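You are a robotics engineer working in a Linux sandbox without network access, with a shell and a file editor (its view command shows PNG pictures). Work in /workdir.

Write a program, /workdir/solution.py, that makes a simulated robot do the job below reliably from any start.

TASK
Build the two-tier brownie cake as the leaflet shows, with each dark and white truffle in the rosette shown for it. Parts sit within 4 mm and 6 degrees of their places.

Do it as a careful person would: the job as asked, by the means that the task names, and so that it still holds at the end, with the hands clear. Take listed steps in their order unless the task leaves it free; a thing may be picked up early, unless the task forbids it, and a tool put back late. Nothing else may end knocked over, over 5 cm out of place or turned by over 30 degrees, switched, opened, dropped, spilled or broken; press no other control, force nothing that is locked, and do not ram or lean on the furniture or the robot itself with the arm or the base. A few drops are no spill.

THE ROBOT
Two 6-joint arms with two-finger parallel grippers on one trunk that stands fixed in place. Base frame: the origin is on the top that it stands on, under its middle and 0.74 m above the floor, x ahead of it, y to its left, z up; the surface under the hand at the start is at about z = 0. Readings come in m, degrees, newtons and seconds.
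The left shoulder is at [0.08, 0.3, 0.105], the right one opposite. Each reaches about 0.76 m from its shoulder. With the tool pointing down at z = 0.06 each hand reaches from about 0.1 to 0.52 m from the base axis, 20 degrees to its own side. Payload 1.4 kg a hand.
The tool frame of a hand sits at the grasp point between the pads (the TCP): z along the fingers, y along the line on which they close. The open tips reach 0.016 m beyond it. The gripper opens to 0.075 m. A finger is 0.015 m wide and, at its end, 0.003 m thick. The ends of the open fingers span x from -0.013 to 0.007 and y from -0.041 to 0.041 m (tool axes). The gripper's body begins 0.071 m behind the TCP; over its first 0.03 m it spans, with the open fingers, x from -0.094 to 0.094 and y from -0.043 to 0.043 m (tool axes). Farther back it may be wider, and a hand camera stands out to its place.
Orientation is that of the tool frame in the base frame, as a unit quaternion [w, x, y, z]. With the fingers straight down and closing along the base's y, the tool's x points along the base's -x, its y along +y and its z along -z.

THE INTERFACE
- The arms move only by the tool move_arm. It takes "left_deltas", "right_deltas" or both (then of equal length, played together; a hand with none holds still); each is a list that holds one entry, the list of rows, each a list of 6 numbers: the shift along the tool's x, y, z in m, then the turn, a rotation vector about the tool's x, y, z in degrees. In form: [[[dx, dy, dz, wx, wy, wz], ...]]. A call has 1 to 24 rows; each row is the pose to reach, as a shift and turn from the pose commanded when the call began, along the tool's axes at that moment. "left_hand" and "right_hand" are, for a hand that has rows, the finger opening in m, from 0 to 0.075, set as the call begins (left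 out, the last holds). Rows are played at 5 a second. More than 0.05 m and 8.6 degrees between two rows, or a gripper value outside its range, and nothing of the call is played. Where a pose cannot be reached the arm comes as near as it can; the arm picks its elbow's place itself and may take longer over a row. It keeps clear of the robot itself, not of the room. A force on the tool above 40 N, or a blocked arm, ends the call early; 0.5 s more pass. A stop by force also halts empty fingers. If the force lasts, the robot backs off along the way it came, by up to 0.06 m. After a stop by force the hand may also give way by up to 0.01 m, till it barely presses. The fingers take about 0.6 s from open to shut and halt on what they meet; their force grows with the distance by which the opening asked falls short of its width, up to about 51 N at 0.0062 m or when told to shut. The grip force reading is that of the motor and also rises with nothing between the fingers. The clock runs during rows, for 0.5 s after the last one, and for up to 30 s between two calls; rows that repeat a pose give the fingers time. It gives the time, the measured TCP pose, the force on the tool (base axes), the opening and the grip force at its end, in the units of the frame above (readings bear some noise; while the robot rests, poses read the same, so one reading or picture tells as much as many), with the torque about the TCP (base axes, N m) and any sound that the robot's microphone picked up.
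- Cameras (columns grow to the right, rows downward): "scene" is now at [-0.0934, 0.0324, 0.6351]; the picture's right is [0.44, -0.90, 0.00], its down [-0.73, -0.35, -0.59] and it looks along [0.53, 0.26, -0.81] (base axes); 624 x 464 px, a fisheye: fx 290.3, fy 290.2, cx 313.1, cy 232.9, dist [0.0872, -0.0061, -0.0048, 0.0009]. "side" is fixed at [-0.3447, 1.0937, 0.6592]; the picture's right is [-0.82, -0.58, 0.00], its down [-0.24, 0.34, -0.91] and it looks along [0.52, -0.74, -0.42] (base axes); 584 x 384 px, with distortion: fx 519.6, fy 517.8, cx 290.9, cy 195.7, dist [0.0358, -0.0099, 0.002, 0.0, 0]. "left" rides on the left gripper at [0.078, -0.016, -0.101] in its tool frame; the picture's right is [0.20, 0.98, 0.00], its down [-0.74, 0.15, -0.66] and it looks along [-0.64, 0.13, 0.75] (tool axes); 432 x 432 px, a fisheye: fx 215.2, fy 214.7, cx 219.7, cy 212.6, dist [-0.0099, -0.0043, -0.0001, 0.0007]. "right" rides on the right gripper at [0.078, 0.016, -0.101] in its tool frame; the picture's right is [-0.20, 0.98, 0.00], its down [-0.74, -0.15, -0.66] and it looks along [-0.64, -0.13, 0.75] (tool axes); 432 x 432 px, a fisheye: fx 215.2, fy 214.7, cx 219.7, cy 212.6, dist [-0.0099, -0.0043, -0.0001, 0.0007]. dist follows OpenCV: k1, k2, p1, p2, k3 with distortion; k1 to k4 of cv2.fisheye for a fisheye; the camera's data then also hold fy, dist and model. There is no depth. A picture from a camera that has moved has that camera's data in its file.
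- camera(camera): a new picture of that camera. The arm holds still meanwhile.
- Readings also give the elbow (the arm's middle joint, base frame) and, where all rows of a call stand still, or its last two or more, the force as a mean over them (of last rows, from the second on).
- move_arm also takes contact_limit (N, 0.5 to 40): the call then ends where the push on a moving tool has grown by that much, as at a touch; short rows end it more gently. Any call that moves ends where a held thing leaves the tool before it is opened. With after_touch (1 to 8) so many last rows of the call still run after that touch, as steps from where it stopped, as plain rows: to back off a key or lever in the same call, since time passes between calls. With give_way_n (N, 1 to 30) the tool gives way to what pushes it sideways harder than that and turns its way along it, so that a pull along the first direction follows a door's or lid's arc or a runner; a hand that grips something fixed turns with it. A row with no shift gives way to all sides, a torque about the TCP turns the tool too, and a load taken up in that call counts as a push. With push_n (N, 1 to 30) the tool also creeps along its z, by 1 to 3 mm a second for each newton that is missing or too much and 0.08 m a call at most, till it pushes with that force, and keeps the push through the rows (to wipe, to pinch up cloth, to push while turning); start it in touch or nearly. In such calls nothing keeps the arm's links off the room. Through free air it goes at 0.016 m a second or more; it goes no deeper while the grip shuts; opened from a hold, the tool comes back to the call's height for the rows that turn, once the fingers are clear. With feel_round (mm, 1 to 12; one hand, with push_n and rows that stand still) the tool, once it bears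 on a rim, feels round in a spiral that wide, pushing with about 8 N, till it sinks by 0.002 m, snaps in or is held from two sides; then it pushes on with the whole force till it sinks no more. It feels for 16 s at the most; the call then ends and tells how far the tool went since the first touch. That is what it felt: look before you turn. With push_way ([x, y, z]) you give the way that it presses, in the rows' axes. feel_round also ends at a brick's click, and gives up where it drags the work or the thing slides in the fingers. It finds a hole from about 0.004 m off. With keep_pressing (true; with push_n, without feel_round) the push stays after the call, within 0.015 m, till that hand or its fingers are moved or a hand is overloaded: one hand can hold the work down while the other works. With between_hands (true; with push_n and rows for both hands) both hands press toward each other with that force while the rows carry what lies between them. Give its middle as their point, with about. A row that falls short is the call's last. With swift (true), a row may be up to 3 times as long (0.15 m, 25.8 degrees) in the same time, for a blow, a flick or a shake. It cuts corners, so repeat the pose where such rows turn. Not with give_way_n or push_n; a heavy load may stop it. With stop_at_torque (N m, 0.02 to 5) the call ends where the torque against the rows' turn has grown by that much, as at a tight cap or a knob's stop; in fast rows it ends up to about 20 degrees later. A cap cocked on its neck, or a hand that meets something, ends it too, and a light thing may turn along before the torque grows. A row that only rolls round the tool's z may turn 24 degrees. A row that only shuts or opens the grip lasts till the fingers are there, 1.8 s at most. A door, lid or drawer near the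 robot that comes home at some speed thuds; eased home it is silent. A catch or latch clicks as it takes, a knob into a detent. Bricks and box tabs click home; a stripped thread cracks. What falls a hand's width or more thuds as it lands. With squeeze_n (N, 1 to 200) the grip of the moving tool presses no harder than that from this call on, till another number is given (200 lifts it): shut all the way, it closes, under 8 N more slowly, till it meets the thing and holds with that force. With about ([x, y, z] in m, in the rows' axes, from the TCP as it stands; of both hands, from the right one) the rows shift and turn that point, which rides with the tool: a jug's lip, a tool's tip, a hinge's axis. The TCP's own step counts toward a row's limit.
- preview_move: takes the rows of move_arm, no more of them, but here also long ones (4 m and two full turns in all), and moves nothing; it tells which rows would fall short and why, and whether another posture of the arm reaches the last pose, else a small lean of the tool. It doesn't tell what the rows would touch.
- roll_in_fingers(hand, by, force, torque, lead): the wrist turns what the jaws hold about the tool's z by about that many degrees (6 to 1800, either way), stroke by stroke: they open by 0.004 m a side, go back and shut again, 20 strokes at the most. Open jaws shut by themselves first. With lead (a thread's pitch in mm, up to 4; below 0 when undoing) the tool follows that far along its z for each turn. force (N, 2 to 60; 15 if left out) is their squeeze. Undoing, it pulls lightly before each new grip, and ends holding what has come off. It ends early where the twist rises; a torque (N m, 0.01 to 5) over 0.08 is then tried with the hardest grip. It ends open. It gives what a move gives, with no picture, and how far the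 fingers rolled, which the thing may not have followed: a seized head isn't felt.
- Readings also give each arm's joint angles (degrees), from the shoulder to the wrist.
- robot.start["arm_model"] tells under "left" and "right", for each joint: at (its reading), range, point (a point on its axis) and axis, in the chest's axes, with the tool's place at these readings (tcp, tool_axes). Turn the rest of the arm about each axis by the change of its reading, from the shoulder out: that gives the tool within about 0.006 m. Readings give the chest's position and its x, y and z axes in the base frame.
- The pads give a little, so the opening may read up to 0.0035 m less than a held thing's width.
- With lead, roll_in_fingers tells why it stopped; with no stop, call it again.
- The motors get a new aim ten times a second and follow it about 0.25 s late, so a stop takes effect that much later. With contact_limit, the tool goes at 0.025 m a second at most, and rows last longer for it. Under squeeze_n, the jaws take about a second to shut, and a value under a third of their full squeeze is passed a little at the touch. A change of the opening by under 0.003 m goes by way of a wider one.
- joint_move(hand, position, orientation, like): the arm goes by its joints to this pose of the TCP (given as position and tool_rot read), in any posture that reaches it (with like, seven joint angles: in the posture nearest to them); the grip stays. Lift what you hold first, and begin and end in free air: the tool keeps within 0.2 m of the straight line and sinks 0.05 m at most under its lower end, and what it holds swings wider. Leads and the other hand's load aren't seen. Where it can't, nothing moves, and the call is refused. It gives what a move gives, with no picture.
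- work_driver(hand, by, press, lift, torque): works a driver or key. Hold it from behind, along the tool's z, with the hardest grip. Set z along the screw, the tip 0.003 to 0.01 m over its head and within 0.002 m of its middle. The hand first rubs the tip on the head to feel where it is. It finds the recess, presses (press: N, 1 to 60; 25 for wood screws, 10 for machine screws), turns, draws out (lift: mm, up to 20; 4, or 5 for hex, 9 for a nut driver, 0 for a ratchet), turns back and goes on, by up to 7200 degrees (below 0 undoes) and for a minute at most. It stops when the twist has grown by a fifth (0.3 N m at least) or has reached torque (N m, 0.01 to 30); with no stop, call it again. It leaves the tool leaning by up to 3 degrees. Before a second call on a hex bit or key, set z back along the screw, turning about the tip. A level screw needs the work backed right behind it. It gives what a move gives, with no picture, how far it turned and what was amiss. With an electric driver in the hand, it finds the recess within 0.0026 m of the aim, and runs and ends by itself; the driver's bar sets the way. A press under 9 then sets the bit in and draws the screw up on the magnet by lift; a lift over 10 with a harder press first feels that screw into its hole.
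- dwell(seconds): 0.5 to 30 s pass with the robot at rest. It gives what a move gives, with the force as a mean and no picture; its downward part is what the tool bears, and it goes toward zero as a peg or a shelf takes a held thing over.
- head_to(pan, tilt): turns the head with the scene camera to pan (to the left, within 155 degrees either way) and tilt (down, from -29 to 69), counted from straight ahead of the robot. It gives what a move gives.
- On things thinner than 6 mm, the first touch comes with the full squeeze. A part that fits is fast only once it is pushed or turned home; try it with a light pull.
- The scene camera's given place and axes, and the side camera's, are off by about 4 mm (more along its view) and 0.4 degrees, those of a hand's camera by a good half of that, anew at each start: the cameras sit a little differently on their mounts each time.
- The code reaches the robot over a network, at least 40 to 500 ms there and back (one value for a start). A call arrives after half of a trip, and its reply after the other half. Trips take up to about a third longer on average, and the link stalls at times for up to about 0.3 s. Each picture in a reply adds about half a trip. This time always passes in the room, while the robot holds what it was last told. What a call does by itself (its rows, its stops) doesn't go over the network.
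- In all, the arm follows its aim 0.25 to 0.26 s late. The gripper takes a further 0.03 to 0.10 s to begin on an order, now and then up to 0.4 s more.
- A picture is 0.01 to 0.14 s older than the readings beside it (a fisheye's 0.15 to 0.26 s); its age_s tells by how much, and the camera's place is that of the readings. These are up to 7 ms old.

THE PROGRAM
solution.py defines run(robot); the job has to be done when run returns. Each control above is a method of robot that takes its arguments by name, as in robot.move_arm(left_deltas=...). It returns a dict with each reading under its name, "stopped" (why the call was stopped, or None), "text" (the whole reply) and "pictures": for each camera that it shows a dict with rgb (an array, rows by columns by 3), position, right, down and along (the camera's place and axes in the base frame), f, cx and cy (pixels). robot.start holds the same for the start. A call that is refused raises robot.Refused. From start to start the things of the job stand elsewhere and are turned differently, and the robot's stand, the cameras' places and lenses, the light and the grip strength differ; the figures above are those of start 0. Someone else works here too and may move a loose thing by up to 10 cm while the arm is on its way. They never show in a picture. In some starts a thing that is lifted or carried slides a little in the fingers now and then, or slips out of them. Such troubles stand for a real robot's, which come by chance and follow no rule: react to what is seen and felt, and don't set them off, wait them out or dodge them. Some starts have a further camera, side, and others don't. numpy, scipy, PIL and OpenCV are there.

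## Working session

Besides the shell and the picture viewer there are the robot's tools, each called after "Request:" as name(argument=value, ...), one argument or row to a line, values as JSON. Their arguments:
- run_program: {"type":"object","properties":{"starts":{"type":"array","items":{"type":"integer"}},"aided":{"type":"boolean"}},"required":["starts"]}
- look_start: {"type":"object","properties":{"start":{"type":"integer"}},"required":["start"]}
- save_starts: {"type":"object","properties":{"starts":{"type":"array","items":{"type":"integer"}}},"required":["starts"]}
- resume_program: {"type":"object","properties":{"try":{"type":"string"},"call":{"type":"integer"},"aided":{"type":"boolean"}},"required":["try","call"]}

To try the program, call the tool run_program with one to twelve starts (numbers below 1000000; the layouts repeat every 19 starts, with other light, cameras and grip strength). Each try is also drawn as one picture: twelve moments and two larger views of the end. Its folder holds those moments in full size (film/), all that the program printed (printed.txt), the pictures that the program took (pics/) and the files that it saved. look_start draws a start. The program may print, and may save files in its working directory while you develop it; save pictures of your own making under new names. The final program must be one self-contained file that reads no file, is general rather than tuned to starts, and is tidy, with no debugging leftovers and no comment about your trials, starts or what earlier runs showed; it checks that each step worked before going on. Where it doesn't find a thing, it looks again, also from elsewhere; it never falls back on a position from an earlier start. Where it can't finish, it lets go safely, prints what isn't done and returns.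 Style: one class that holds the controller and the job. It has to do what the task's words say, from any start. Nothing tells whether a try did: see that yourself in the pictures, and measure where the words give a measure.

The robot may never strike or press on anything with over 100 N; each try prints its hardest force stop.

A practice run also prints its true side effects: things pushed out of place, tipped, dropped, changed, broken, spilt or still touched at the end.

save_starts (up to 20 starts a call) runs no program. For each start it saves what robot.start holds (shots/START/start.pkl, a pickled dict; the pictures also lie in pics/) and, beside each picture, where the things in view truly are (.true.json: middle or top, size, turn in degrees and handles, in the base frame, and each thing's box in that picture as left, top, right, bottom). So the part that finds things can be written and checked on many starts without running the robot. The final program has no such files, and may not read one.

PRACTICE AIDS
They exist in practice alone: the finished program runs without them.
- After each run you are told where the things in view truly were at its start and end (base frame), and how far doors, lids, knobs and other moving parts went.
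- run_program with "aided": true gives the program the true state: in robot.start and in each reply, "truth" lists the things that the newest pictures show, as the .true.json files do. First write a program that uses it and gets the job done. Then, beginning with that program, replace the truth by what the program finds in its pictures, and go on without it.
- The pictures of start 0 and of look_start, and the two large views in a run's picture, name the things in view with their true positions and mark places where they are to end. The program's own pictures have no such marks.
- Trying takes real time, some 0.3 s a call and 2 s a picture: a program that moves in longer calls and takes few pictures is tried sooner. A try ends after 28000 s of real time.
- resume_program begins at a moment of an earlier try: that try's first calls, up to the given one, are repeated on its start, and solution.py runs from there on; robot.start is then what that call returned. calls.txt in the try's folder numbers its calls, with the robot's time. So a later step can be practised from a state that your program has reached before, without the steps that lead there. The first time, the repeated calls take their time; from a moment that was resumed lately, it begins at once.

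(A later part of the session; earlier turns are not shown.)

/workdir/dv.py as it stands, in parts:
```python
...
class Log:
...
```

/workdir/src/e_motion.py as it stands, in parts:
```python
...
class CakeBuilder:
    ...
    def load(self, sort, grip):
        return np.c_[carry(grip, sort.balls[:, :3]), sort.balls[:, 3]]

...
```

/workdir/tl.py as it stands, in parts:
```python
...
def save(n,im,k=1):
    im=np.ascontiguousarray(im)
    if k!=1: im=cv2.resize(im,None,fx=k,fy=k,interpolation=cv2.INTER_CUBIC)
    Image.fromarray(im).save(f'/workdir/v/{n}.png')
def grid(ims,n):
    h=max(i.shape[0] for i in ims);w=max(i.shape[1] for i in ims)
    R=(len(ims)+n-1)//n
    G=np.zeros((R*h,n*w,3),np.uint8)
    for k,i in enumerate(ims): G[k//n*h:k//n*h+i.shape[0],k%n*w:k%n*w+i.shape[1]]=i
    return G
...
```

```bash
cd /workdir && cat src/e_motion.py src/f_look.py
```

```text
# ------------------------------------------------------------------ the controller and the job

class Trouble(Exception):
    """A step did not work; the caller looks again and tries anew."""


class CakeBuilder:
    def __init__(self, robot):
        self.robot = robot
        self.random = np.random.default_rng(0)
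        self.arms = [make_arm(name, robot.start) for name in ("left", "right")]
        self.note(robot.start)
        self.scene_errors = np.zeros(6)
        doubts = [ARM_DOUBT, ARM_DOUBT, spread(5, 0.45)] + [LOST] * len(KIT)
        self.doubt = np.diag(np.concatenate(doubts) ** 2)
        slots = np.split(np.arange(len(self.doubt)), np.cumsum([len(part) for part in doubts]))
        self.arms[0].slots, self.arms[1].slots, self.scene_slots = slots[:3]
        self.things = [Record(kind=sort, T=None, slots=own, done=False) for sort, own in zip(KIT, slots[3:])]
        self.cake = self.things[0]
        self.fixtures = {"pole": placed(post(50, 0, 700), pose([-0.02, 0, 0]))}

    # -------------------------------------------------------------- readings

    def call(self, control, **arguments):
        reply = getattr(self.robot, control)(**arguments)
        self.note(reply)
        return reply

    def note(self, reply):
        """Takes the motors' angles from the joint readings, refined by the tool's pose; both are rounded."""
        for arm in self.arms:
            if f"{arm.name}_position" in reply:
                turn = Rotation.from_quat(np.roll(reply[f"{arm.name}_tool_rot"], -1)).as_rotvec()
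                arm.reading = pose(reply[f"{arm.name}_position"], turn)
                arm.angles, arm.width = list(reply[f"{arm.name}_joint angles"]), reply[f"{arm.name}_grip_width"]
                angles, grain = np.array(arm.angles)[JOINTS], spread(0.05, 0.035)
                effect, miss = levers(arm, angles) / grain, gap(arm.reading, read_tool(arm, angles)) / grain
                self.locate(arm, angles + np.linalg.solve(effect @ effect.T + np.eye(6) / 0.04 ** 2, effect @ miss))

    def locate(self, arm, motors):
        """The links follow the motors only once the play between them is taken up."""
        arm.motors = motors
        arm.aim = arm.aim if arm.synced else motors
        arm.q = arm.q.clip(motors - PLAY, motors + PLAY)

    def tool(self, arm):
        return true_tool(arm, arm.q)

    def other(self, arm):
        return self.arms[arm is self.arms[0]]

    # -------------------------------------------------------------- moving

    def sync(self, arm):
        """Rows count from the pose last commanded; a move by joints makes that pose known."""
        aim = arm.motors
        T = read_tool(arm, aim)
        self.call("joint_move", hand=arm.name, position=T[:3, 3].tolist(), like=arm.angles,
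                  orientation=np.roll(Rotation.from_matrix(T[:3, :3]).as_quat(), 1).tolist())
        arm.aim, arm.synced = aim, True

    def play(self, arm, aims, opening=None, **options):
        """Sends the motors through these aims, one row each, or more where a step is long."""
        if opening is not None:
            arm.opening = float(np.clip(opening, 0, OPEN))
            options[f"{arm.name}_hand"] = arm.opening
        aims = np.vstack([arm.aim, aims])
        poses = read_tool(arm, aims)
        steps = gap(poses[1:], poses[:-1])
        counts = 1 + np.maximum(np.linalg.norm(steps[:, :3], axis=1) / 0.046, np.linalg.norm(steps[:, 3:], axis=1) / 0.14)
        aims = np.vstack([np.linspace(a, b, int(n) + 1)[1:] for a, b, n in zip(aims, aims[1:], counts)])
        for first in range(0, len(aims), 24):
            part = aims[first:first + 24]
            rows = gap(inverse(read_tool(arm, arm.aim)) @ read_tool(arm, part), np.eye(4)) / ([1] * 3 + [DEG] * 3)
            for aim in part:
                arm.aim, arm.q = aim, arm.q.clip(aim - 2 * FRICTION - PLAY, aim + 2 * FRICTION + PLAY)
            reply = self.call("move_arm", **{f"{arm.name}_deltas": [rows.tolist()]}, **options)
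            short = [key for key in reply if "out of reach" in key]
            if reply["stopped"] or short:
                arm.aim, arm.synced = arm.motors, False
                raise Trouble(f"the {arm.name} arm stopped: {reply['stopped'] or reply[short[0]]}")

    def drive(self, arm, path, rest=3, **options):
        """Follows the postures, aiming each joint ahead by as much as its friction has lately held it back."""
        if not arm.synced:
            self.sync(arm)
        before, last, aims = arm.motors, arm.q, [arm.aim]
        for q in path:
            moving = np.abs(q - last) > 0.05
            arm.way, last = np.where(moving, np.sign(q - last), arm.way), np.where(moving, q, last)
            aims.append(np.where(moving, last + arm.sag + arm.way * (arm.friction + PLAY), aims[-1]))
        self.play(arm, aims[1:] + aims[-1:] * rest, **options)
        sliding = ((arm.motors - before) * arm.way > 0.15) & (rest > 1)
        lag = (arm.aim - arm.motors - arm.sag - arm.way * arm.friction).clip(-0.3, 0.3) * sliding
        arm.sag = (arm.sag + 0.25 * lag).clip(-0.5, 0.5)
        arm.friction = (arm.friction + 0.15 * lag * arm.way).clip(0.6 * FRICTION, 1.5 * FRICTION)

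    def slide(self, arm, goal, step=0.012, **options):
        """Moves the tool straight to the goal."""
        start = self.tool(arm)
        way = gap(goal, start)
        count = int(max(np.linalg.norm(way[:3]) / step, np.linalg.norm(way[3:]) / (4 * DEG))) + 1
        parts = np.linspace(0, 1, count + 1)[1:, None]
        poses = pose(start[:3, 3] + parts * way[:3], parts * way[3:]) @ pose(-start[:3, 3]) @ start
        path, _ = solve(arm, poses, arm.q)
        if leeway(arm, path).min() < min(-1.5, leeway(arm, arm.q) - 0.5):
            raise Trouble(f"the {arm.name} arm cannot reach there")
        self.drive(arm, path, **options)

    def line_up(self, arm, goal, point, turn_deg, height):
        """Creeps on, that high over the goal, until lowering the shoulder alone takes this point of the tool there.

        A joint that starts jerks, the more so if it has to turn back; so as few of them move as will do.
        """
        grain = spread(0.4, [1.2, 1.2, turn_deg])
        choices = np.array([(a, 1, *b) for a, *b in product((0, 1), repeat=5)])
        for _ in range(6):
            T, effect = self.tool(arm), levers(arm, arm.q, point) / grain
            miss = np.r_[(carry(goal, point[None]) - carry(T, point[None]))[0], gap(goal, T)[3:]] / grain
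            steps = miss @ np.linalg.pinv(effect * choices[..., None])
            jerks = np.where(steps * arm.way > 0, 0.06, 0.09 + PLAY / 4) * choices * [1, 0, 1, 1, 1, 1]
            best = (((miss - steps @ effect) ** 2).sum(1) + jerks ** 2 @ (effect ** 2).sum(1)).argmin()
            self.say("  lu", (miss - miss[2] / effect[1, 2] * effect[1]) * grain * ([1e3] * 3 + [57] * 3), "h %.1f" % (-miss[2] * .4), steps[best])  #DEV
            if best == 0:
                break
            step = steps[best]
            step[1] += height / grain[2] / effect[1, 2]
            step[1] *= abs(step[1]) > 0.25
            self.drive(arm, [arm.q + step])

    def sink(self, arm, point, z):
        """Lowers this point of the tool to the height z by the shoulder alone, which does not stray sideways."""
        drop = z - carry(self.tool(arm), point[None])[0, 2]
        step = np.eye(6)[1] * drop / levers(arm, arm.q, point)[1, 2]
        self.drive(arm, np.linspace(arm.q, arm.q + step, int(abs(drop) / 0.003) + 2)[1:])

    def set_fingers(self, arm, opening, rows=3, **options):
        """Opens or shuts the fingers with the motors at ease, so that the hand does not spring."""
        if not arm.synced:
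            self.sync(arm)
        self.play(arm, [arm.motors + arm.sag] * rows, opening, **options)

    # -------------------------------------------------------------- finding a way

    def bodies(self, *but):
        loose = [thing for thing in self.things if thing.T is not None and not any(thing is one for one in but)
                 and not any(thing is arm.held for arm in self.arms)]
        return [placed(body, thing.T) for thing in loose for body in thing.kind.bodies]

    def room(self, arm, q, opening, load=None, but=(), alone=False):
        """The least room round the arm in each of the postures q."""
        balls = arm_balls(arm, q, opening, load)
        room = np.minimum(clearance(balls, self.bodies(*but) + list(self.fixtures.values())),
                          (balls[..., 2] - balls[..., 3])[..., 2:].min(-1))
        trunk = np.concatenate([balls[..., :7, :3], balls[..., :1, :3] * [0, 0, 0.5] + arm.points[0] * [1, 1, 0]], -2)
        palm = balls[..., 17:17 + len(PALM_BALLS), None, :]
        folded = np.linalg.norm(palm[..., :3] - trunk[..., None, :, :], axis=-1) - palm[..., 3]
        room = np.minimum(room, 4 * (folded.min((-1, -2)) - 0.056))
        if not alone:
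            mate = arm_balls(self.other(arm), self.other(arm).q, OPEN)
            mate, own = mate[mate[:, 3] > 0.012], balls[..., balls.reshape((-1,) + balls.shape[-2:])[0, :, 3] > 0.012, :]
            apart = np.linalg.norm(own[..., None, :3] - mate[:, :3], axis=-1) - own[..., 3:] - mate[:, 3]
            room = np.minimum(room, apart.min((-1, -2)) - 0.02)
        return room

    def load(self, sort, grip):
        return np.c_[carry(grip, sort.balls[:, :3]), sort.balls[:, 3]]

    def travel(self, arm, goal, opening=None):
        """Takes the arm to the posture goal along the shortest way found that keeps clear of everything."""
        load = self.load(arm.held.kind, arm.grip) if arm.held else None
        wide = max(arm.width, opening or 0)
        weights = np.array([1, 1.2, 1, 0.7, 0.6, 0.5])
        ends = self.room(arm, np.array([arm.q, goal]), wide, load)

        def trace(corners, step):
            run = np.r_[0, np.cumsum(np.linalg.norm(np.diff(corners, axis=0) * weights, axis=1) + 1e-6)]
            at = run[-1] * step(run[-1])
            return np.stack([np.interp(at, run, column) for column in corners.T], 1), at

        def is_clear(corners, margin):
            for spacing in (8, 1.5):
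                path, at = trace(corners, lambda length: np.linspace(0, 1, int(length / spacing) + 2))
                needed = np.minimum(margin, np.minimum(ends[0] + at * 0.8 * MM, ends[1] + (at[-1] - at) * 0.8 * MM))
                if (self.room(arm, path, wide, load) < needed - 1.5 * MM).any():
                    return False
            return True

        raises = np.array([[0, -a, a * k, -a * m, 0, 0] for a in (6, 13, 22, 34) for k, m in ((0, 0), (0.7, 0.3))] + [[0] * 6])
        plain = [np.array([arm.q, arm.q + a, goal + b, goal]) for a, b in product(raises, raises)]
        odd = [np.array([arm.q, arm.q + a, (arm.q + goal) / 2 + c, goal + b, goal]) for a, b, c in zip(
            self.random.choice(raises, 150), self.random.choice(raises, 150),
            self.random.normal([0, -25, 10, -15, 0, 0], [25, 15, 20, 20, 10, 20], (150, 6)))]
        for margin, ways in ((0.025, plain), (0.025, odd), (0.012, plain + odd)):
            ways = [way for way in ways if leeway(arm, way).min() >= min(0, leeway(arm, way[[0, -1]]).min())]
            for way in sorted(ways, key=lambda way: np.linalg.norm(np.diff(way, axis=0) * weights, axis=1).sum()):
                if is_clear(way, margin):
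                    path, _ = trace(way, lambda length: (1 - np.cos(np.linspace(0, np.pi, int(length / 3.2) + 3)[1:])) / 2)
                    return self.drive(arm, path, opening=opening)
        raise Trouble(f"no clear way for the {arm.name} arm")

    def park(self, arm):
        if np.abs(arm.q - PARKED).max() > 4:
            self.travel(arm, PARKED)

    def go(self, arm, q, opening=None):
        self.park(self.other(arm))
        self.travel(arm, q, opening)

    # -------------------------------------------------------------- looking

    def eye(self, arm, source, errors):
        """A camera's true pose: a hand camera's from the arm's posture, the scene camera's from its given pose."""
        if arm is None:
            return source @ pose(errors[..., :3], errors[..., 3:])
        return true_tool(arm, source, errors) @ arm.mount @ pose(errors[..., 12:15], errors[..., 15:])

    def look(self, arm=None):
        """A view from this arm's hand, or from the head."""
        name = arm.name if arm else "scene"
        picture = self.call("camera", camera=name)["pictures"][name]
        given = camera_pose(picture)
        if arm:
            arm.mount = inverse(arm.reading) @ given if arm.mount is None else arm.mount
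            self.locate(arm, solve(arm, given @ inverse(arm.mount), arm.motors, read_tool, 3)[0])
        view = make_view(picture, given)
        view.arm, view.source = arm, arm.q if arm else given
        self.refresh(view)
        for mate in self.arms:
            if mate is not arm:
                balls = arm_balls(mate, mate.q, mate.width)
                distances = np.linalg.norm(balls[:, :3] - view.T[:3, 3], axis=1)
                sizes = view.focus[0] * (balls[:, 3] + (0.008 if mate.calibrated else 0.02)) / distances
                for pixel, size in zip(project(view, balls[:, :3]), sizes):
                    cv2.circle(view.blind, tuple(pixel.clip(-5000, 5000).astype(int).tolist()), int(size) + 1, 1, -1)
        return view

    def refresh(self, view):
        arm = view.arm
        view.T = self.eye(arm, view.source, arm.errors if arm else self.scene_errors)
        if arm:
            view.tool = true_tool(arm, view.source)
            view.bodies = hand_bodies(view.tool, arm.width)

    def learn(self, view, thing, fit):
        """A Kalman step on the errors of arms and cameras and on the things' places, from one view of one thing."""
        arm = view.arm
        errors = arm.errors if arm else self.scene_errors
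        own = np.r_[arm.slots if arm else self.scene_slots, thing.slots]
        seen = inverse(view.T) @ fit.T

        def nudged(T, change):
            return upright(T[:3, 3] + change * [1, 1, 0], change[..., 2] / DEG) @ pose(-T[:3, 3]) @ T

        def misfit(x):
            return gap(self.eye(arm, view.source, errors + x[..., :-3]) @ seen, nudged(thing.T, x[..., -3:]))

        loose = spread(0.3, 0.06) if thing is self.cake else spread(0.5, 1.5 if thing.kind in (PILLAR, CANDLE, PLAQUE) else 0.3)
        noise = np.linalg.inv(fit.info + np.eye(6)) * (1 if thing is self.cake else 2) + np.diag(loose ** 2)
        for moved in (False, True):
            doubt = self.doubt.copy()
            doubt[thing.slots, thing.slots] += moved * LOST ** 2
            x = np.zeros(len(doubt))
            for _ in range(3):
                slope = (misfit(x[own] + 1e-5 * np.eye(len(own))) - misfit(x[own])).T / 1e-5
                surprise = slope @ x[own] - misfit(x[own])
                wander = slope[:, :6] * (0.07 if arm else 0)
                expected = slope @ doubt[np.ix_(own, own)] @ slope.T + noise + wander @ wander.T
                gain = doubt[:, own] @ slope.T @ np.linalg.inv(expected)
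                x = gain @ surprise
            fit.surprise = surprise @ np.linalg.solve(expected, surprise); fit.moved = moved
            if fit.surprise < 40:
                self.doubt = doubt - gain @ expected @ gain.T
                self.scene_errors = self.scene_errors + x[self.scene_slots]
                for each in self.arms:
                    each.errors = each.errors + x[each.slots]
                for each in self.things:
                    each.T = None if each.T is None else nudged(each.T, x[each.slots])
                self.refresh(view)
                fit.T = view.T @ seen
                return True
        return False

    def screens(self, thing):
        """Everything that could hide this thing."""
        held = [placed(body, self.tool(arm) @ arm.grip) for arm in self.arms if arm.held and arm.held is not thing
                for body in arm.held.kind.bodies]
        return self.bodies(thing) + held + [body for name, body in self.fixtures.items() if name != "pole"]

    def see(self, view, thing, rough=False):
        """Finds the thing near its known place and learns from it; returns its pose as this view shows it, or None."""
        bodies = self.screens(thing)
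        if thing is self.cake:
            search = dict(doubt=spread(30, 6), reach=40, spins=(-7.5, -5, -2.5, 0, 2.5, 5, 7.5))
            ways = [search] if rough else [dict(doubt=spread([5, 5, 2], [0.6, 0.6, 3]), reach=8), search]
        else:
            ways = [dict(doubt=spread([6, 6, 3], [0.5, 0.5, 3]), reach=10 if view.arm else 4)]
        for how in ways:
            fit = match([view], thing.kind, thing.T, bodies=bodies, **how)
            if fit.score > 0.5 and fit.share > (0.12 if thing is self.cake else 0.3):
                if thing.done:
                    self.last = fit, None
                    return fit.T
                if not self.learn(view, thing, fit):
                    continue
                lean = 1.5 if thing.kind in (PILLAR, CANDLE, PLAQUE) else 0.15
                steady = match([view], thing.kind, thing.T, spread([2, 2, 0.6], [lean, lean, 1]), bodies)
                self.last = fit, steady
                return steady.T if steady.score > 0.5 else fit.T
        self.last = fit, None
        return None

    def viewpoints(self, arm, target, distances, pitches=range(0, 61, 10)):
        """The postures, clear of everything, from which the hand's camera has the target before the fingertips."""
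        turns, pitches, distances = np.array(list(product(range(-90, 91, 15), pitches, distances))).T
        poses = pointing(target, heading(target - arm.points[0]) + turns, pitches) @ pose(-np.outer(distances, UP) - [0.035, 0, 0])
        q, good = solve(arm, poses)
        good[good] = self.room(arm, q[good], OPEN, alone=True) > (0.03 if arm.calibrated else 0.045)
        return Record(q=q[good], turns=turns[good], pitches=pitches[good], distances=distances[good])

    def calibrate(self, arm):
        """Learns the arm's errors by viewing the cake from several sides."""
        wishes = [(0, 20, 0.12), (-60, 10, 0.11), (60, 10, 0.11), (45, 40, 0.12), (0, 0, 0.09), (-45, 40, 0.12), (0, 40, 0.2)]
        seen = 0
        for turn, pitch, distance in wishes + wishes[:3]:
            spots = self.viewpoints(arm, self.cake.T[:3, 3] + CAKE_TOP * UP, (0.09, 0.11, 0.13, 0.16, 0.2, 0.25, 0.32))
            if seen == len(wishes) or not len(spots.q):
                break
            cost = np.abs(spots.turns - turn) / 2 + np.abs(spots.pitches - pitch) + np.abs(spots.distances - distance) * 400
            self.go(arm, spots.q[cost.argmin()], OPEN)
            if self.see(self.look(arm), self.cake, rough=seen < 3) is None:
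                self.survey()
            else:
                seen += 1
                arm.calibrated = seen >= 3
```

```bash
cd /workdir && cat src/g_handle.py dev_base.py dev_fix.py dev_truth.py x2.py
```

```text
    # -------------------------------------------------------------- planning a move

    def strain(self, arm, poses, heights, opening, but, load=None):
        """How awkward these tool poses are, each also raised by the heights; infinite where one cannot be had."""
        stack = np.stack([lifted(poses, height) for height in heights], 1)
        q, good = solve(arm, stack)
        good = good.all(1)
        cost = np.full(len(poses), np.inf)
        if good.any():
            kept = q[good]
            room = self.room(arm, kept, opening, but=but, alone=True).min(1)
            if load is not None:
                room = np.minimum(room, self.room(arm, kept[:, -1], opening, load, but, alone=True))
            reach = np.linalg.norm(poses[good, :2, 3] - arm.points[0, :2], axis=1)
            cost[good] = ((kept[:, 0, 5] / 70) ** 2 + ((kept[:, 0, 4] - 90) / 30) ** 2 + (reach / 0.48) ** 4
                          + (10 - leeway(arm, kept).min(1)).clip(0) / 4 + (12 - room / MM).clip(0) / 3
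                          + np.where(room > 2 * MM, 0, np.inf) + np.where(leeway(arm, kept).min(1) > 1.5, 0, np.inf))
        return cost, q[:, -1]

    def grasps(self, thing):
        """Tool poses whose fingers close on the thing, with their pitches."""
        sort, T = thing.kind, thing.T
        yaws = heading(T[:3, 0]) + (np.array([0, 180]) if sort is PLAQUE else np.arange(0, 360, 15))
        yaws, pitches = np.array(list(product(yaws, range(-32, 65, 8) if sort is PLAQUE else range(0, 65, 8)))).T
        rise = sort.tips + (5 * np.cos(pitches * DEG) + 8 * np.abs(np.sin(pitches * DEG))) * MM
        return pointing(T[:3, 3] + np.outer(rise, UP), yaws, pitches) @ pose([MM, 0, -11 * MM]), pitches

    def plan(self, thing, seat, entry):
        """The easiest way for one hand to take the thing to the seat, or None."""
        sort, best = thing.kind, None
        poses, pitches = self.grasps(thing)
        spins = upright([0, 0, 0], np.array([0.0]) if sort is PLAQUE else np.arange(0.0, 360, 15))
        for arm in self.arms:
            costs, above = self.strain(arm, poses, [2 * MM, hover(sort) / 2, hover(sort)], gape(sort), [thing])
            costs += ((pitches - 8) / 22) ** 2 + (not arm.calibrated)
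            tried = set()
            for k in np.argsort(costs)[:np.isfinite(costs).sum()]:
                grip = inverse(poses[k]) @ thing.T
                key = tuple(grip[:3, 0 if sort is PLAQUE else 2].round(1))
                if key in tried or (best and costs[k] > best.cost):
                    continue
                tried.add(key)
                more, _ = self.strain(arm, seat @ spins @ inverse(grip), [6 * MM, entry + 0.01, entry + APPROACH],
                                      sort.width + LETTING_GO, [thing], self.load(sort, grip))
                if costs[k] + more.min() < (best.cost if best else np.inf):
                    best = Record(cost=costs[k] + more.min(), arm=arm, grip=grip, above=above[k], spin=spins[more.argmin()], pitch=pitches[k])
        return best

    # -------------------------------------------------------------- picking up

    def pick(self, thing, plan):
        arm, sort = plan.arm, thing.kind
        self.go(arm, plan.above, OPEN)
        for height in (hover(sort), None):
            T = self.see(self.look(arm), thing)
            self.tell("see", thing, T)  #DEV
            if T is None:
                raise Trouble(f"the {sort.name} is not where it was")
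            grasp = pose(T[:3, 3]) @ pose(-thing.T[:3, 3]) @ thing.T @ inverse(plan.grip)
            grasp[:3, 3] += T[:3, :3] @ (sort.tips * UP) - thing.T[:3, :3] @ (sort.tips * UP)
            if height:
                self.slide(arm, lifted(grasp, height - 0.012), opening=gape(sort))
        self.slide(arm, lifted(grasp, 0.008), step=0.008)
        for _ in range(3):
            self.slide(arm, grasp, step=0.004)
            if np.abs(gap(self.tool(arm), grasp)[:3]).max() < 1.2 * MM:
                break
        self.say("at grasp", gap(self.tool(arm), grasp) * ([1e3] * 3 + [57] * 3))  #DEV
        grip = inverse(self.tool(arm)) @ T
        self.set_fingers(arm, 0, rows=7, squeeze_n=sort.squeeze)
        self.say("width %.1f" % (arm.width * 1e3))  #DEV
        if not sort.width - 5 * MM < arm.width < sort.width + 3 * MM:
            self.set_fingers(arm, gape(sort))
            self.slide(arm, lifted(self.tool(arm), hover(sort)))
            raise Trouble(f"the fingers did not close on the {sort.name}")
        arm.held, arm.first_grip = thing, centred(grip, sort)
        arm.grip = arm.first_grip
        self.slide(arm, lifted(self.tool(arm), 0.02), step=0.005, rest=0)
        self.slide(arm, lifted(self.tool(arm), hover(sort) - 0.02))

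    def see_load(self, view):
        """Measures how the held thing sits between the fingers."""
        arm = view.arm
        fit = match([view], arm.held.kind, view.tool @ arm.first_grip, spread([1.5, 0.6, 1.5], [0.6, 2, 0.6]),
                    self.screens(arm.held), reach=6, pivot=view.tool, margin=0.6 * MM)
        self.say("load", gap(inverse(view.tool) @ fit.T, arm.first_grip) * ([1e3] * 3 + [57] * 3), "score %.2f share %.2f w %.1f" % (fit.score, fit.share, arm.width * 1e3), self.versus(arm.held.kind, fit.T))  #DEV
        if fit.score > 0.4:
            arm.grip = inverse(view.tool) @ fit.T

    # -------------------------------------------------------------- putting in place

    def support(self, site):
        return next(thing for thing in self.things if thing.kind is site.on)

    def place(self, arm, site, spin):
        thing, support = arm.held, self.support(site)
        seat = support.T @ site.T @ spin

        def holding(height):
            return lifted(seat, height) @ inverse(arm.grip)

        def offset():
            return (self.tool(arm) @ arm.grip)[:3, 3] - seat[:3, 3]

        def aim():
            view = self.look(arm)
            self.see_load(view)
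            T = self.see(view, support)
            self.tell("see", support, T)  #DEV
            if T is None:
                raise Trouble(f"the {support.kind.name} is not where it was")
            return T @ site.T @ spin

        q, good = solve(arm, holding(site.entry + APPROACH))
        self.go(arm, q)
        seat = aim()
        for nudge in np.vstack([np.zeros((2, 3)), around(3) * 1.5 * MM, around(3, 60) * 2.5 * MM]):
            self.slide(arm, holding(site.entry + 0.006), step=0.005)
            seat = aim()
            self.say("hover", offset() * 1e3)  #DEV
            self.line_up(arm, pose(nudge) @ holding(site.entry - 0.003), arm.grip[:3, 3], 1.5 if site.kind is PLAQUE else 8, 0.007)
            self.sink(arm, arm.grip[:3, 3], seat[2, 3] + site.entry - 0.007)
            self.say("sunk", offset() * 1e3)  #DEV
            stalls = 0
            while stalls < 2 and offset()[2] < site.entry - 0.0025 and offset()[2] > -0.002:
                height = offset()[2]
                self.slide(arm, holding(max(height - 0.007, -0.005)), step=0.0035)
                self.say("  down", offset() * 1e3)  #DEV
                stalls = stalls + 1 if height - offset()[2] < 0.002 else 0
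                if stalls and offset()[2] < 0.004:
                    break
            if offset()[2] < (0.004 if site.entry < 0.012 else 0.008):
                break
            self.say("blocked", offset() * 1e3)  #DEV
        self.say("seat", offset() * 1e3)  #DEV
        self.set_fingers(arm, 0, rows=1)
        self.let_go(arm)
        view = self.look(arm)
        T = self.see(view, support)
        seat = seat if T is None else T @ site.T @ spin
        thing.T, thing.done = seat, True
        T = self.see(view, thing)
        self.say("CHECK", thing.kind.name, None if T is None else gap(T, seat) * ([1e3] * 3 + [57] * 3), "score %.2f" % self.last[0].score, self.versus(thing.kind, seat))  #DEV

    def let_go(self, arm):
        thing = arm.held
        thing.T = self.tool(arm) @ arm.grip
        arm.held = None
        self.set_fingers(arm, thing.kind.width + LETTING_GO, rows=4)
        self.slide(arm, lifted(self.tool(arm), 0.012), step=0.005, rest=0)
        self.slide(arm, lifted(self.tool(arm), thing.kind.height - thing.kind.tips))



# ================================================================== DEV
import pickle, time, traceback
np.set_printoptions(linewidth=200, suppress=True, precision=2)
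NAMES = {'glazed brownie cake': CAKE, 'cake pillar': PILLAR, 'tier plate': PLATE, 'brownie layer': BROWNIE, 'coffee sponge layer': COFFEE,
         'iced top layer': ICED, 'pink candle': CANDLE, 'chocolate plaque': PLAQUE, 'dark truffle': DARK, 'white truffle': WHITE}
LOG = []
_match = match
def match(views, sort, guess, doubt, bodies=(), reach=0, spins=(0,), pivot=None, margin=1.5 * MM):
    r = _match(views, sort, guess, doubt, bodies, reach, spins, pivot, margin)
    LOG.append(('match', dict(views=[(v.id, v.T.copy(), v.bodies) for v in views], kind=sort.name, guess=guess, doubt=doubt, bodies=list(bodies), reach=reach, spins=spins,
                              pivot=pivot, margin=margin, T=r.T.copy(), score=r.score, share=r.share, swell=getattr(r, 'swell', 0))))
    return r
def true_things(reply):
    out = []
    for t in reply.get('truth') or []:
        if t['name'] in NAMES:
            c = np.array(t['centre']); out.append((NAMES[t['name']], upright([c[0], c[1], t['foot_top_z'][0]], t['yaw']), t))
    return out
class Dev(CakeBuilder):
    calls = 0; clock = 0; truth = []
    def call(self, control, **k):
        r = super().call(control, **k); self.calls += 1; self.clock = r.get('time_s', self.clock)
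        if 'truth' in r: self.truth = true_things(r)
        LOG.append(('call', dict(n=self.calls, control=control, args=k, reply={a: b for a, b in r.items() if a not in ('pictures', 'text')},
                                 arms=[dict(q=a.q.copy(), aim=a.aim.copy(), tool=self.tool(a), errors=a.errors.copy(), grip=a.grip) for a in self.arms])))
        return r
    def look(self, arm=None):
        v = super().look(arm); v.id = self.calls
        LOG.append(('view', dict(id=v.id, rgb=v.rgb, blind=np.packbits(v.blind), T=v.T.copy(), focus=v.focus, centre=v.centre, bend=v.bend, arm=arm and arm.name, source=v.source,
                                 tool=getattr(v, 'tool', None), width=arm and arm.width, truth=[t[2] for t in self.truth], mount=arm and arm.mount)))
        return v
    def say(self, *a): print('[%d %.0fs]' % (self.calls, self.clock), *a)
    def dump(self): pickle.dump(LOG, open('log.pkl', 'wb'))
def run(robot):
    b = Exp(robot); t = time.process_time()
    try: b.job()
    except Exception: print(traceback.format_exc()[-1500:])
    b.say('cpu', round(time.process_time() - t)); b.dump()
def _tell(self, what, thing, T):
    f = self.last[0]; self.say(what, thing.kind.name, None if T is None else gap(T, thing.T) * ([1e3] * 3 + [57] * 3), 'score %.2f share %.2f chi %.0f%s' % (f.score, f.share, getattr(f, 'surprise', -1), ' MOVED' * getattr(f, 'moved', 0)))
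Dev.tell = _tell
def _versus(self, sort, T):
    c = T[:3, 3] + T[:3, 2] * sort.height / 2; C = [t for k, _, t in self.truth if k is sort]
    if not C: return ''
    t = min(C, key=lambda t: np.linalg.norm(c - t['centre'])); return 'TRUE %s tilt %s' % (((t['centre'] - c) * 1e3).round(0), t['tilt'])
Dev.versus = _versus
def fill(self, TT):
    for t in TT:
        if t['name'] not in NAMES: continue
        k = NAMES[t['name']]; c = t['centre']; T = upright([c[0], c[1], t['foot_top_z'][0]], t['yaw'])
        if not any(x.kind is k and x.T is not None and np.linalg.norm(x.T[:3, 3] - T[:3, 3]) < .01 for x in self.things):
            free = [x for x in self.things if x.kind is k and x.T is None]
            if free: free[0].T = T; free[0].true = T
    P = np.mean([t.T[:3, 3] for t in self.things if t.kind is PILLAR], 0); C = [t.T[:3, 3] for t in self.things if t.kind is CANDLE][0]
    self.fixtures['rack'] = placed(solid(block((-18, 18), (-70, 70), (0, 24))), pose(P * [1, 1, 0]))
    self.fixtures['holder'] = placed(solid(block((-19, 19), (-19, 19), (0, 22))), pose(C * [1, 1, 0]))
    self.fixtures['holder2'] = placed(solid(block((-12, 12), (-73, -17), (0, 12))), pose(C * [1, 1, 0]))
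    self.fixtures['leaflet'] = placed(solid(np.vstack([block((100, 250), (-490, -30), (0,)), block((170, 180), (-490, -30), (260,))])), pose(P * [1, 1, 0]))
class Tru(Dev):
    def survey(self):
        for a in self.arms: self.park(a)
        if self.cake.T is None:
            self.call('head_to', pan=0, tilt=54)
        v = self.look()
        if self.cake.T is None:
            fill(self, self.robot.start['truth'] + [t[2] for t in self.truth])
        else:
            for k, T, t in self.truth:
                c = [x for x in self.things if x.kind is k and not x.done]
                if c and T[2, 3] < .01:
                    x = min(c, key=lambda x: np.linalg.norm(x.T[:3, 3] - T[:3, 3]) if x.T is not None else .2)
                    if x.T is None or np.linalg.norm(x.T[:3, 3] - T[:3, 3]) > .015: self.say('moved', k.name, T[:3, 3] * 1e3); x.T = T
        self.say('scene', ' '.join('%s:%.2f' % (t.kind.name[:3], (self.see(v, t), self.last[0].score)[1]) for t in self.things if t.T is not None and not t.done))
class Exp(Tru):
    def job(self):
        self.survey()
        for site in LEAFLET:
          for tries in range(2):
            try:
                seat = self.support(site).T @ site.T
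                P = [(self.plan(t, seat, site.entry), t) for t in self.things if t.kind is site.kind and not t.done and t.T is not None]
                P = [p for p in P if p[0]]
                if not P: self.say('NO PLAN', site.kind.name); break
                p, t = min(P, key=lambda p: p[0].cost)
                if not p.arm.calibrated:
                    self.calibrate(p.arm); p = self.plan(t, self.support(site).T @ site.T, site.entry)
                self.say('===', site.kind.name, p.arm.name, 'pitch', p.pitch, 'cost %.1f' % p.cost, p.above)
                self.pick(t, p)
                if site.kind is PLATE:
                    o = self.other(p.arm); self.travel(p.arm, solve(p.arm, pointing([.33, .11, .28], -70, 85))[0]); self.travel(o, solve(o, pointing([.31, -.08, .25], 65, 55))[0]); self.look(o); self.look(p.arm)
                self.place(p.arm, site, p.spin); break
            except Trouble as e:
                self.say('TROUBLE', e)
                for a in self.arms:
                    if a.held: return
                self.survey()
        for a in self.arms: self.park(a)
```

```bash
cd /workdir && cat dv.py tl.py t4.py t6.py t10.py; ls runs shots | head -80; ls runs/013* | head
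```

```text
import glob,pickle,sys
exec(''.join(open(f).read() for f in sorted(glob.glob('/workdir/src/[a-z]_*.py'))))
import tl; from tl import save,grid
KINDS={k.name:k for k in(CAKE,PILLAR,PLATE,BROWNIE,COFFEE,ICED,CANDLE,PLAQUE,DARK,WHITE)}
class Log:
    def __init__(s,r,st=None):
        f=sorted(glob.glob(f'/workdir/runs/{r:03d}_start{"*" if st is None else st}/log.pkl'))[0]; s.L=pickle.load(open(f,'rb')); s.dir=f[:-8]
        s.calls=[e[1] for e in s.L if e[0]=='call']; s.views={e[1]['id']:e[1] for e in s.L if e[0]=='view'}; s.matches=[e[1] for e in s.L if e[0]=='match']
    def view(s,i,T=None,bodies=None):
        v=s.views[i]; rgb=v['rgb']
        return Record(id=i,rgb=rgb,tone=cv2.GaussianBlur(rgb.astype(np.float32),(0,0),.7),blind=np.unpackbits(v['blind'])[:rgb[...,0].size].reshape(rgb.shape[:2]),T=v['T'] if T is None else T,
            focus=v['focus'],centre=v['centre'],bend=v['bend'],bodies=(hand_bodies(v['tool'],v['width']) if v['arm'] else []) if bodies is None else bodies,tool=v['tool'],name=v['arm'],source=v['source'])
    def mv(s,m): return [s.view(*a) for a in m['views']]
    def redo(s,m,**k):
        a={n:m[n] for n in('guess','doubt','bodies','reach','spins','pivot','margin')}; a.update(k); return match(s.mv(m),KINDS[m['kind']],**a)
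def over(v,sort,T,bodies=(),size=320,flip=True,text='',dots=True,pad=1.25,margin=1.5*MM,gamma=.75):
    P=carry(T,np.vstack([o[0] for o in sort.outlines]) if sort is not CAKE else lathe((100,55))); u=project(v,P); c=(u.min(0)+u.max(0))/2; r=max(np.ptp(u,axis=0).max()/2*pad,14); k=size/2/r*(-1 if flip and v.name else 1)
    A=np.array([[k,0,size/2-k*c[0]],[0,k,size/2-k*c[1]]]); im=cv2.warpAffine((255*(v.rgb/255.)**gamma).astype(np.uint8),A,(size,size),flags=cv2.INTER_CUBIC)
    if dots:
        try:
            for p in outline(v,sort,T,list(bodies),margin).pixels: cv2.circle(im,tuple(((p-c)*k*16+size*8).astype(int).tolist()),14,(0,255,0),-1,cv2.LINE_AA,4)
        except Exception as e: pass
    cv2.putText(im,text,(2,12),0,.42,(255,255,0),1,cv2.LINE_AA); return im
def show(L,ms,name='m',n=6,size=300,**k):
    ims=[]
    for m in ms:
        v=L.mv(m)[-1]; ims.append(over(v,KINDS[m['kind']],m['T'],m['bodies'],size,text='%d %s s%.2f h%.2f w%.1f'%(v.id,m['kind'][:7],m['score'],m['share'],m['swell']),margin=m['margin'],**k))
    save(name,grid(ims,n))
NAMES = {'glazed brownie cake': CAKE, 'cake pillar': PILLAR, 'tier plate': PLATE, 'brownie layer': BROWNIE, 'coffee sponge layer': COFFEE,
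         'iced top layer': ICED, 'pink candle': CANDLE, 'chocolate plaque': PLAQUE, 'dark truffle': DARK, 'white truffle': WHITE}
exec(open('/workdir/dev_fix.py').read())
def offline(st):
    s=tl.load(st%19); b=CakeBuilder(Record(start=s)); TT=[]
    for c in('scene','side','left','right'):
        try: TT+=tl.truth(st%19,c)
        except Exception: pass
    fill(b,TT)
    for a in b.arms: a.mount=inverse(a.reading)@camera_pose(s['pictures'][a.name])
    return b
def replay_view(b,L,i):
    v=L.view(i); d=L.views[i]; v.arm=None if d['arm'] is None else b.arms[d['arm']=='right']
    if v.arm: v.arm.mount=d['mount']; v.arm.width=d['width']
    b.refresh(v); return v
import pickle,json,numpy as np,cv2
from PIL import Image
def load(s): return pickle.load(open(f'/workdir/shots/{s}/start.pkl','rb'))
def truth(s,c='scene'): return json.load(open(f'/workdir/shots/{s}/pics/000_{c}.true.json'))['things']
def save(n,im,k=1):
    im=np.ascontiguousarray(im)
    if k!=1: im=cv2.resize(im,None,fx=k,fy=k,interpolation=cv2.INTER_CUBIC)
    Image.fromarray(im).save(f'/workdir/v/{n}.png')
def grid(ims,n):
    h=max(i.shape[0] for i in ims);w=max(i.shape[1] for i in ims)
    R=(len(ims)+n-1)//n
    G=np.zeros((R*h,n*w,3),np.uint8)
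    for k,i in enumerate(ims): G[k//n*h:k//n*h+i.shape[0],k%n*w:k%n*w+i.shape[1]]=i
    return G
def log(r):
    import glob
    return pickle.load(open(glob.glob(f'/workdir/runs/{r:03d}_*/log.pkl')[0],'rb'))
def pics(L): return [p for e in L[1:] for p in e[2].get('pictures',{}).values()]
def logs(r):
    import glob
    return {int(f.split('start')[1].split('/')[0]):pickle.load(open(f,'rb')) for f in sorted(glob.glob(f'/workdir/runs/{r:03d}_*/log.pkl'))}
np.set_printoptions(linewidth=200,suppress=True,precision=3)
from dv import *
from scipy.optimize import least_squares
def fitshape(data,mk,p0,sig,name,doubt=spread([8,8,8],[.2,.2,1])):
    # data: list of (view,T,bodies); alternate edge finding and joint LS over shape and positions
    p=np.array(p0,float); Ts=[d[1] for d in data]
    for it in range(6):
        K=mk(p); E=[]
        for i,(v,_,B) in enumerate(data):
            m=match([v],K,Ts[i],doubt,B,reach=8 if it==0 else 0); Ts[i]=m.T; l=outline(v,K,m.T,B,1.5*MM); d,s=nearest_edges(v,l,4 if it<3 else 2); E.append((l.pixels+d[:,None]*l.across,l.across,((s-.08)/.3).clip(0,1),l.pixels))
        def res(x):
            K=mk(x[:len(p)]); r=[(x[:len(p)]-p0)/sig]
            for i,(v,_,B) in enumerate(data):
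                T=pose(x[len(p)+3*i:][:3]*MM)@Ts[i]; eye=carry(inverse(T),v.T[None,:3,3])[0]; U=[];N=[]
                for c,_ in K.outlines:
                    P,M=convex_outline(c,eye,.3/v.focus[0]); P=carry(T,P); u=project(v,P); t=unit(np.roll(u,-1,0)-np.roll(u,1,0)); n=t[:,::-1]*[-1,1]; n*=np.sign(((u-u.mean(0))*n).sum(1))[:,None]; U.append(u);N.append(n)
                U=np.vstack(U);N=np.vstack(N); e,a,w,o=E[i]; j=(np.linalg.norm(o[:,None]-U,axis=-1)+3*(1-a@N.T)).argmin(1); r.append(((e-U[j])*N[j]).sum(1)*w/.4); r.append(x[len(p)+3*i:][:3]/10)
            return np.concatenate(r)
        s=least_squares(res,np.r_[p,np.zeros(3*len(data))],loss='cauchy',diff_step=None,x_scale=1,max_nfev=8,jac=lambda x:np.array([(res(x+.05*e)-res(x-.05*e))/.1 for e in np.eye(len(x))]).T); p=s.x[:len(p)]
        Ts=[pose(s.x[len(p)+3*i:][:3]*MM)@T for i,T in enumerate(Ts)]
    print(name,p,'z',[round(T[2,3]*1e3,1) for T in Ts]); return [over(v,mk(p),T,B,300) for (v,_,B),T in zip(data,Ts)]
def get(runs,names):
    D=[]
    for r,st in runs:
        L=Log(r,st); D+=[(L.mv(m)[0],m['T'],m['bodies']) for m in L.matches if m['kind'] in names and L.mv(m)[0].name]
    return D
K=lambda *o:Record(outlines=[(c,0) for c in o])
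def tru(p):
    z0,n,f,H,fz=p; a=np.linspace(0,np.pi/2,9); b=np.linspace(0,np.pi/2,4)
    return K(lathe(*[(12-f+f*np.sin(t),fz-fz*np.cos(t)) for t in b],*[(12*np.cos(t)**(2/n),z0+(H-z0)*np.sin(t)**(2/n)) for t in a]))
if __name__=='__main__':
    R=[(9,0),(9,12),(9,14)]
    ims=fitshape(get(R,['dark truffle','white truffle']),tru,[11,2.1,1,22.5,1],np.array([4,.5,2,.3,2]),'truffle')
    ims+=fitshape(get(R[:1],['coffee sponge layer','brownie layer']),lambda p:K(lathe((29.5,0),(29.5,p[0])),lathe((29.5,p[0])),lathe((p[1],p[0]))),[20,6],np.array([1,1]),'layer')
    save('m',grid(ims,6))
from dv import *
import time
for st in range(19):
    b=offline(st); o=''; t0=time.time()
    for a in b.arms: a.calibrated=True
    for site in LEAFLET:
        seat=b.support(site).T@site.T; P=[(b.plan(t,seat,site.entry),t) for t in b.things if t.kind is site.kind and not t.done and t.T is not None]
        Q=[p for p in P if p[0]]
        if Q: p,t=min(Q,key=lambda p:p[0].cost); o+=' %s%d/%.0f'%(p.arm.name[0],p.pitch,p.cost)
        else: t=P[0][1]; o+=' NONE-'+site.kind.name[:5]
        t.T=seat; t.done=True
    print(st,o,round(time.time()-t0))
from dv import *
def table_grey(v):
    g=np.array(list(product(np.arange(.05,.56,.02),np.arange(-.5,.6,.02),[0]))); ok=visible(v,g,[])
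    c=sample(v.tone,project(v,g[ok])); s=(c.max(1)-c.min(1))/(c.mean(1)+1); L=c.mean(1)
    k=(L>np.percentile(L,30))&(L<np.percentile(L,85)); return np.median(c[k],0)
def inner(v,sort,T,bodies,er):
    m=np.zeros(v.blind.shape,np.uint8); u=project(v,carry(T,sort.outlines[0][0])); cv2.fillConvexPoly(m,cv2.convexHull(u.astype(np.int32)),1)
    m=cv2.erode(m,np.ones((er,er)))&(1-v.blind); y,x=np.nonzero(m)
    if not len(x): return np.zeros((0,3))
    d=sight(v,np.c_[x,y].astype(float)); P=v.T[:3,3]+d*np.linalg.norm(T[:3,3]+T[:3,2]*sort.height/2-v.T[:3,3])
    k=~hidden(v.T[:3,3],P,v.bodies+list(bodies),.003); return v.tone[y[k],x[k]]
if __name__=='__main__':
  D={}
  for r,st in((9,0),(9,12),(9,14),(10,0),(10,6),(10,9),(13,0),(13,6),(13,9)):
    L=Log(r,st); G={}
    for m in L.matches:
        if m['kind']=='cake' or m['score']<.8: continue
        v=L.mv(m)[-1]; g=table_grey(v); G.setdefault(v.name,[]).append(g); c=inner(v,KINDS[m['kind']],m['T'],m['bodies'],5 if v.name else 2)
        if len(c)>3: D.setdefault((m['kind'],'held' if m['pivot'] is not None else 'hand' if v.name else 'scene'),[]).append((c/g)[np.random.randint(len(c),size=60)])
    print(r,st,{k:(np.percentile(np.mean(g,1),[0,50,100]).round().tolist(),np.std(np.log(np.array(g)[:,0]/np.array(g)[:,2])).round(3).item()) for k,g in G.items()})
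  for k in sorted(D):
    c=np.vstack(D[k]); L=c.mean(1); f=np.c_[L,(c[:,0]-c[:,1])/(L+.15),(c[:,1]-c[:,2])/(L+.15)]
    print('%-28s'%' '.join(k),len(D[k]),' | '.join(' '.join('%5.2f'%x for x in np.percentile(a,[5,25,50,75,95])) for a in f.T))
runs:
002_start0
003_start0
004_start0
005_start16
005_start3
005_start9
006_start0
007_start9
008_start9
009_start0
009_start12
009_start14
010_start0
010_start6
010_start9
011_start0
011_start3
012_start0
012_start3
013_start0
013_start6
013_start9

shots:
0
1
10
11
12
13
14
15
16
17
18
19
2
20
21
22
23
24
25
26
27
28
29
3
30
31
32
33
34
35
36
37
38
4
5
6
7
8
9
runs/013_start0:
calls.txt
film
film.png
log.pkl
pics
printed.txt
solution.py

runs/013_start6:
```

```bash
cd /workdir && cat > t11.py <<'E'
from dv import *
L=Log(13,6)
ids=[i for i,v in L.views.items() if v['arm'] is None]
print(ids, len(L.views))
ims=[Log(r,s).views[[i for i,v in Log(r,s).views.items() if v['arm'] is None][0]]['rgb'] for r,s in((13,0),(13,6),(13,9),(9,12))]
save('m',grid(ims,2),1.5)
E
python t11.py; python - <<'E'
import json
t=json.load(open('/workdir/shots/0/pics/000_scene.true.json'))
print(t.keys())
for x in t['things']: print(x)
E
```

```text
[8, 291, 392] 97
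dict_keys(['time_s', 'things'])
{'name': 'glazed brownie cake', 'centre': [0.278, 0.141, 0.031], 'size': [0.236, 0.236, 0.061], 'yaw': -98.0, 'tilt': 0, 'foot_top_z': [0.0, 0.061], 'box': [291, 216, 382, 302]}
{'name': 'cake pillar', 'centre': [0.46, 0.46, 0.052], 'size': [0.015, 0.015, 0.095], 'yaw': -90.0, 'tilt': 0, 'foot_top_z': [0.004, 0.099]}
{'name': 'cake pillar', 'centre': [0.46, 0.415, 0.052], 'size': [0.015, 0.015, 0.095], 'yaw': -90.0, 'tilt': 0, 'foot_top_z': [0.004, 0.099], 'box': [275, 157, 281, 179]}
{'name': 'cake pillar', 'centre': [0.46, 0.37, 0.052], 'size': [0.015, 0.015, 0.095], 'yaw': -90.0, 'tilt': 0, 'foot_top_z': [0.004, 0.099]}
{'name': 'tier plate', 'centre': [0.352, 0.395, 0.031], 'size': [0.1, 0.1, 0.062], 'yaw': -60.0, 'tilt': 0, 'foot_top_z': [0.0, 0.062], 'box': [254, 192, 283, 219]}
{'name': 'brownie layer', 'centre': [0.222, 0.36, 0.01], 'size': [0.059, 0.059, 0.02], 'yaw': -162.0, 'tilt': 0, 'foot_top_z': [0.0, 0.02], 'box': [252, 232, 264, 253]}
{'name': 'coffee sponge layer', 'centre': [0.491, -0.322, 0.01], 'size': [0.059, 0.059, 0.02], 'yaw': -63.0, 'tilt': 0, 'foot_top_z': [0.0, 0.02], 'box': [500, 246, 522, 269]}
{'name': 'iced top layer', 'centre': [0.316, -0.224, 0.013], 'size': [0.059, 0.059, 0.026], 'yaw': -119.0, 'tilt': 0, 'foot_top_z': [0.0, 0.026], 'box': [462, 283, 488, 310]}
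{'name': 'pink candle', 'centre': [0.385, -0.195, 0.039], 'size': [0.01, 0.01, 0.07], 'yaw': -90.0, 'tilt': 0, 'foot_top_z': [0.004, 0.074], 'box': [468, 258, 480, 271]}
{'name': 'chocolate plaque', 'centre': [0.385, -0.244, 0.022], 'size': [0.034, 0.005, 0.036], 'yaw': -90.0, 'tilt': 0, 'foot_top_z': [0.004, 0.04], 'box': [478, 269, 496, 281]}
{'name': 'dark truffle', 'centre': [0.323, -0.133, 0.011], 'size': [0.024, 0.024, 0.022], 'yaw': 53.0, 'tilt': 0, 'foot_top_z': [0.0, 0.023], 'box': [437, 277, 447, 288]}
{'name': 'white truffle', 'centre': [0.438, -0.174, 0.011], 'size': [0.024, 0.024, 0.022], 'yaw': 134.0, 'tilt': 0, 'foot_top_z': [0.0, 0.023], 'box': [459, 249, 468, 258]}
{'name': 'dark truffle', 'centre': [0.397, -0.024, 0.011], 'size': [0.024, 0.024, 0.022], 'yaw': -97.0, 'tilt': 0, 'foot_top_z': [0.0, 0.023], 'box': [405, 240, 415, 251]}
{'name': 'white truffle', 'centre': [0.533, -0.089, 0.011], 'size': [0.024, 0.024, 0.022], 'yaw': -69.0, 'tilt': 0, 'foot_top_z': [0.0, 0.023], 'box': [437, 213, 446, 223]}
{'name': 'dark truffle', 'centre': [0.255, -0.026, 0.011], 'size': [0.024, 0.024, 0.022], 'yaw': -95.0, 'tilt': 0, 'foot_top_z': [0.0, 0.023], 'box': [390, 284, 401, 296]}
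{'name': 'white truffle', 'centre': [0.108, -0.089, 0.011], 'size': [0.024, 0.024, 0.022], 'yaw': 138.0, 'tilt': 0, 'foot_top_z': [0.0, 0.023], 'box': [395, 349, 409, 362]}
```

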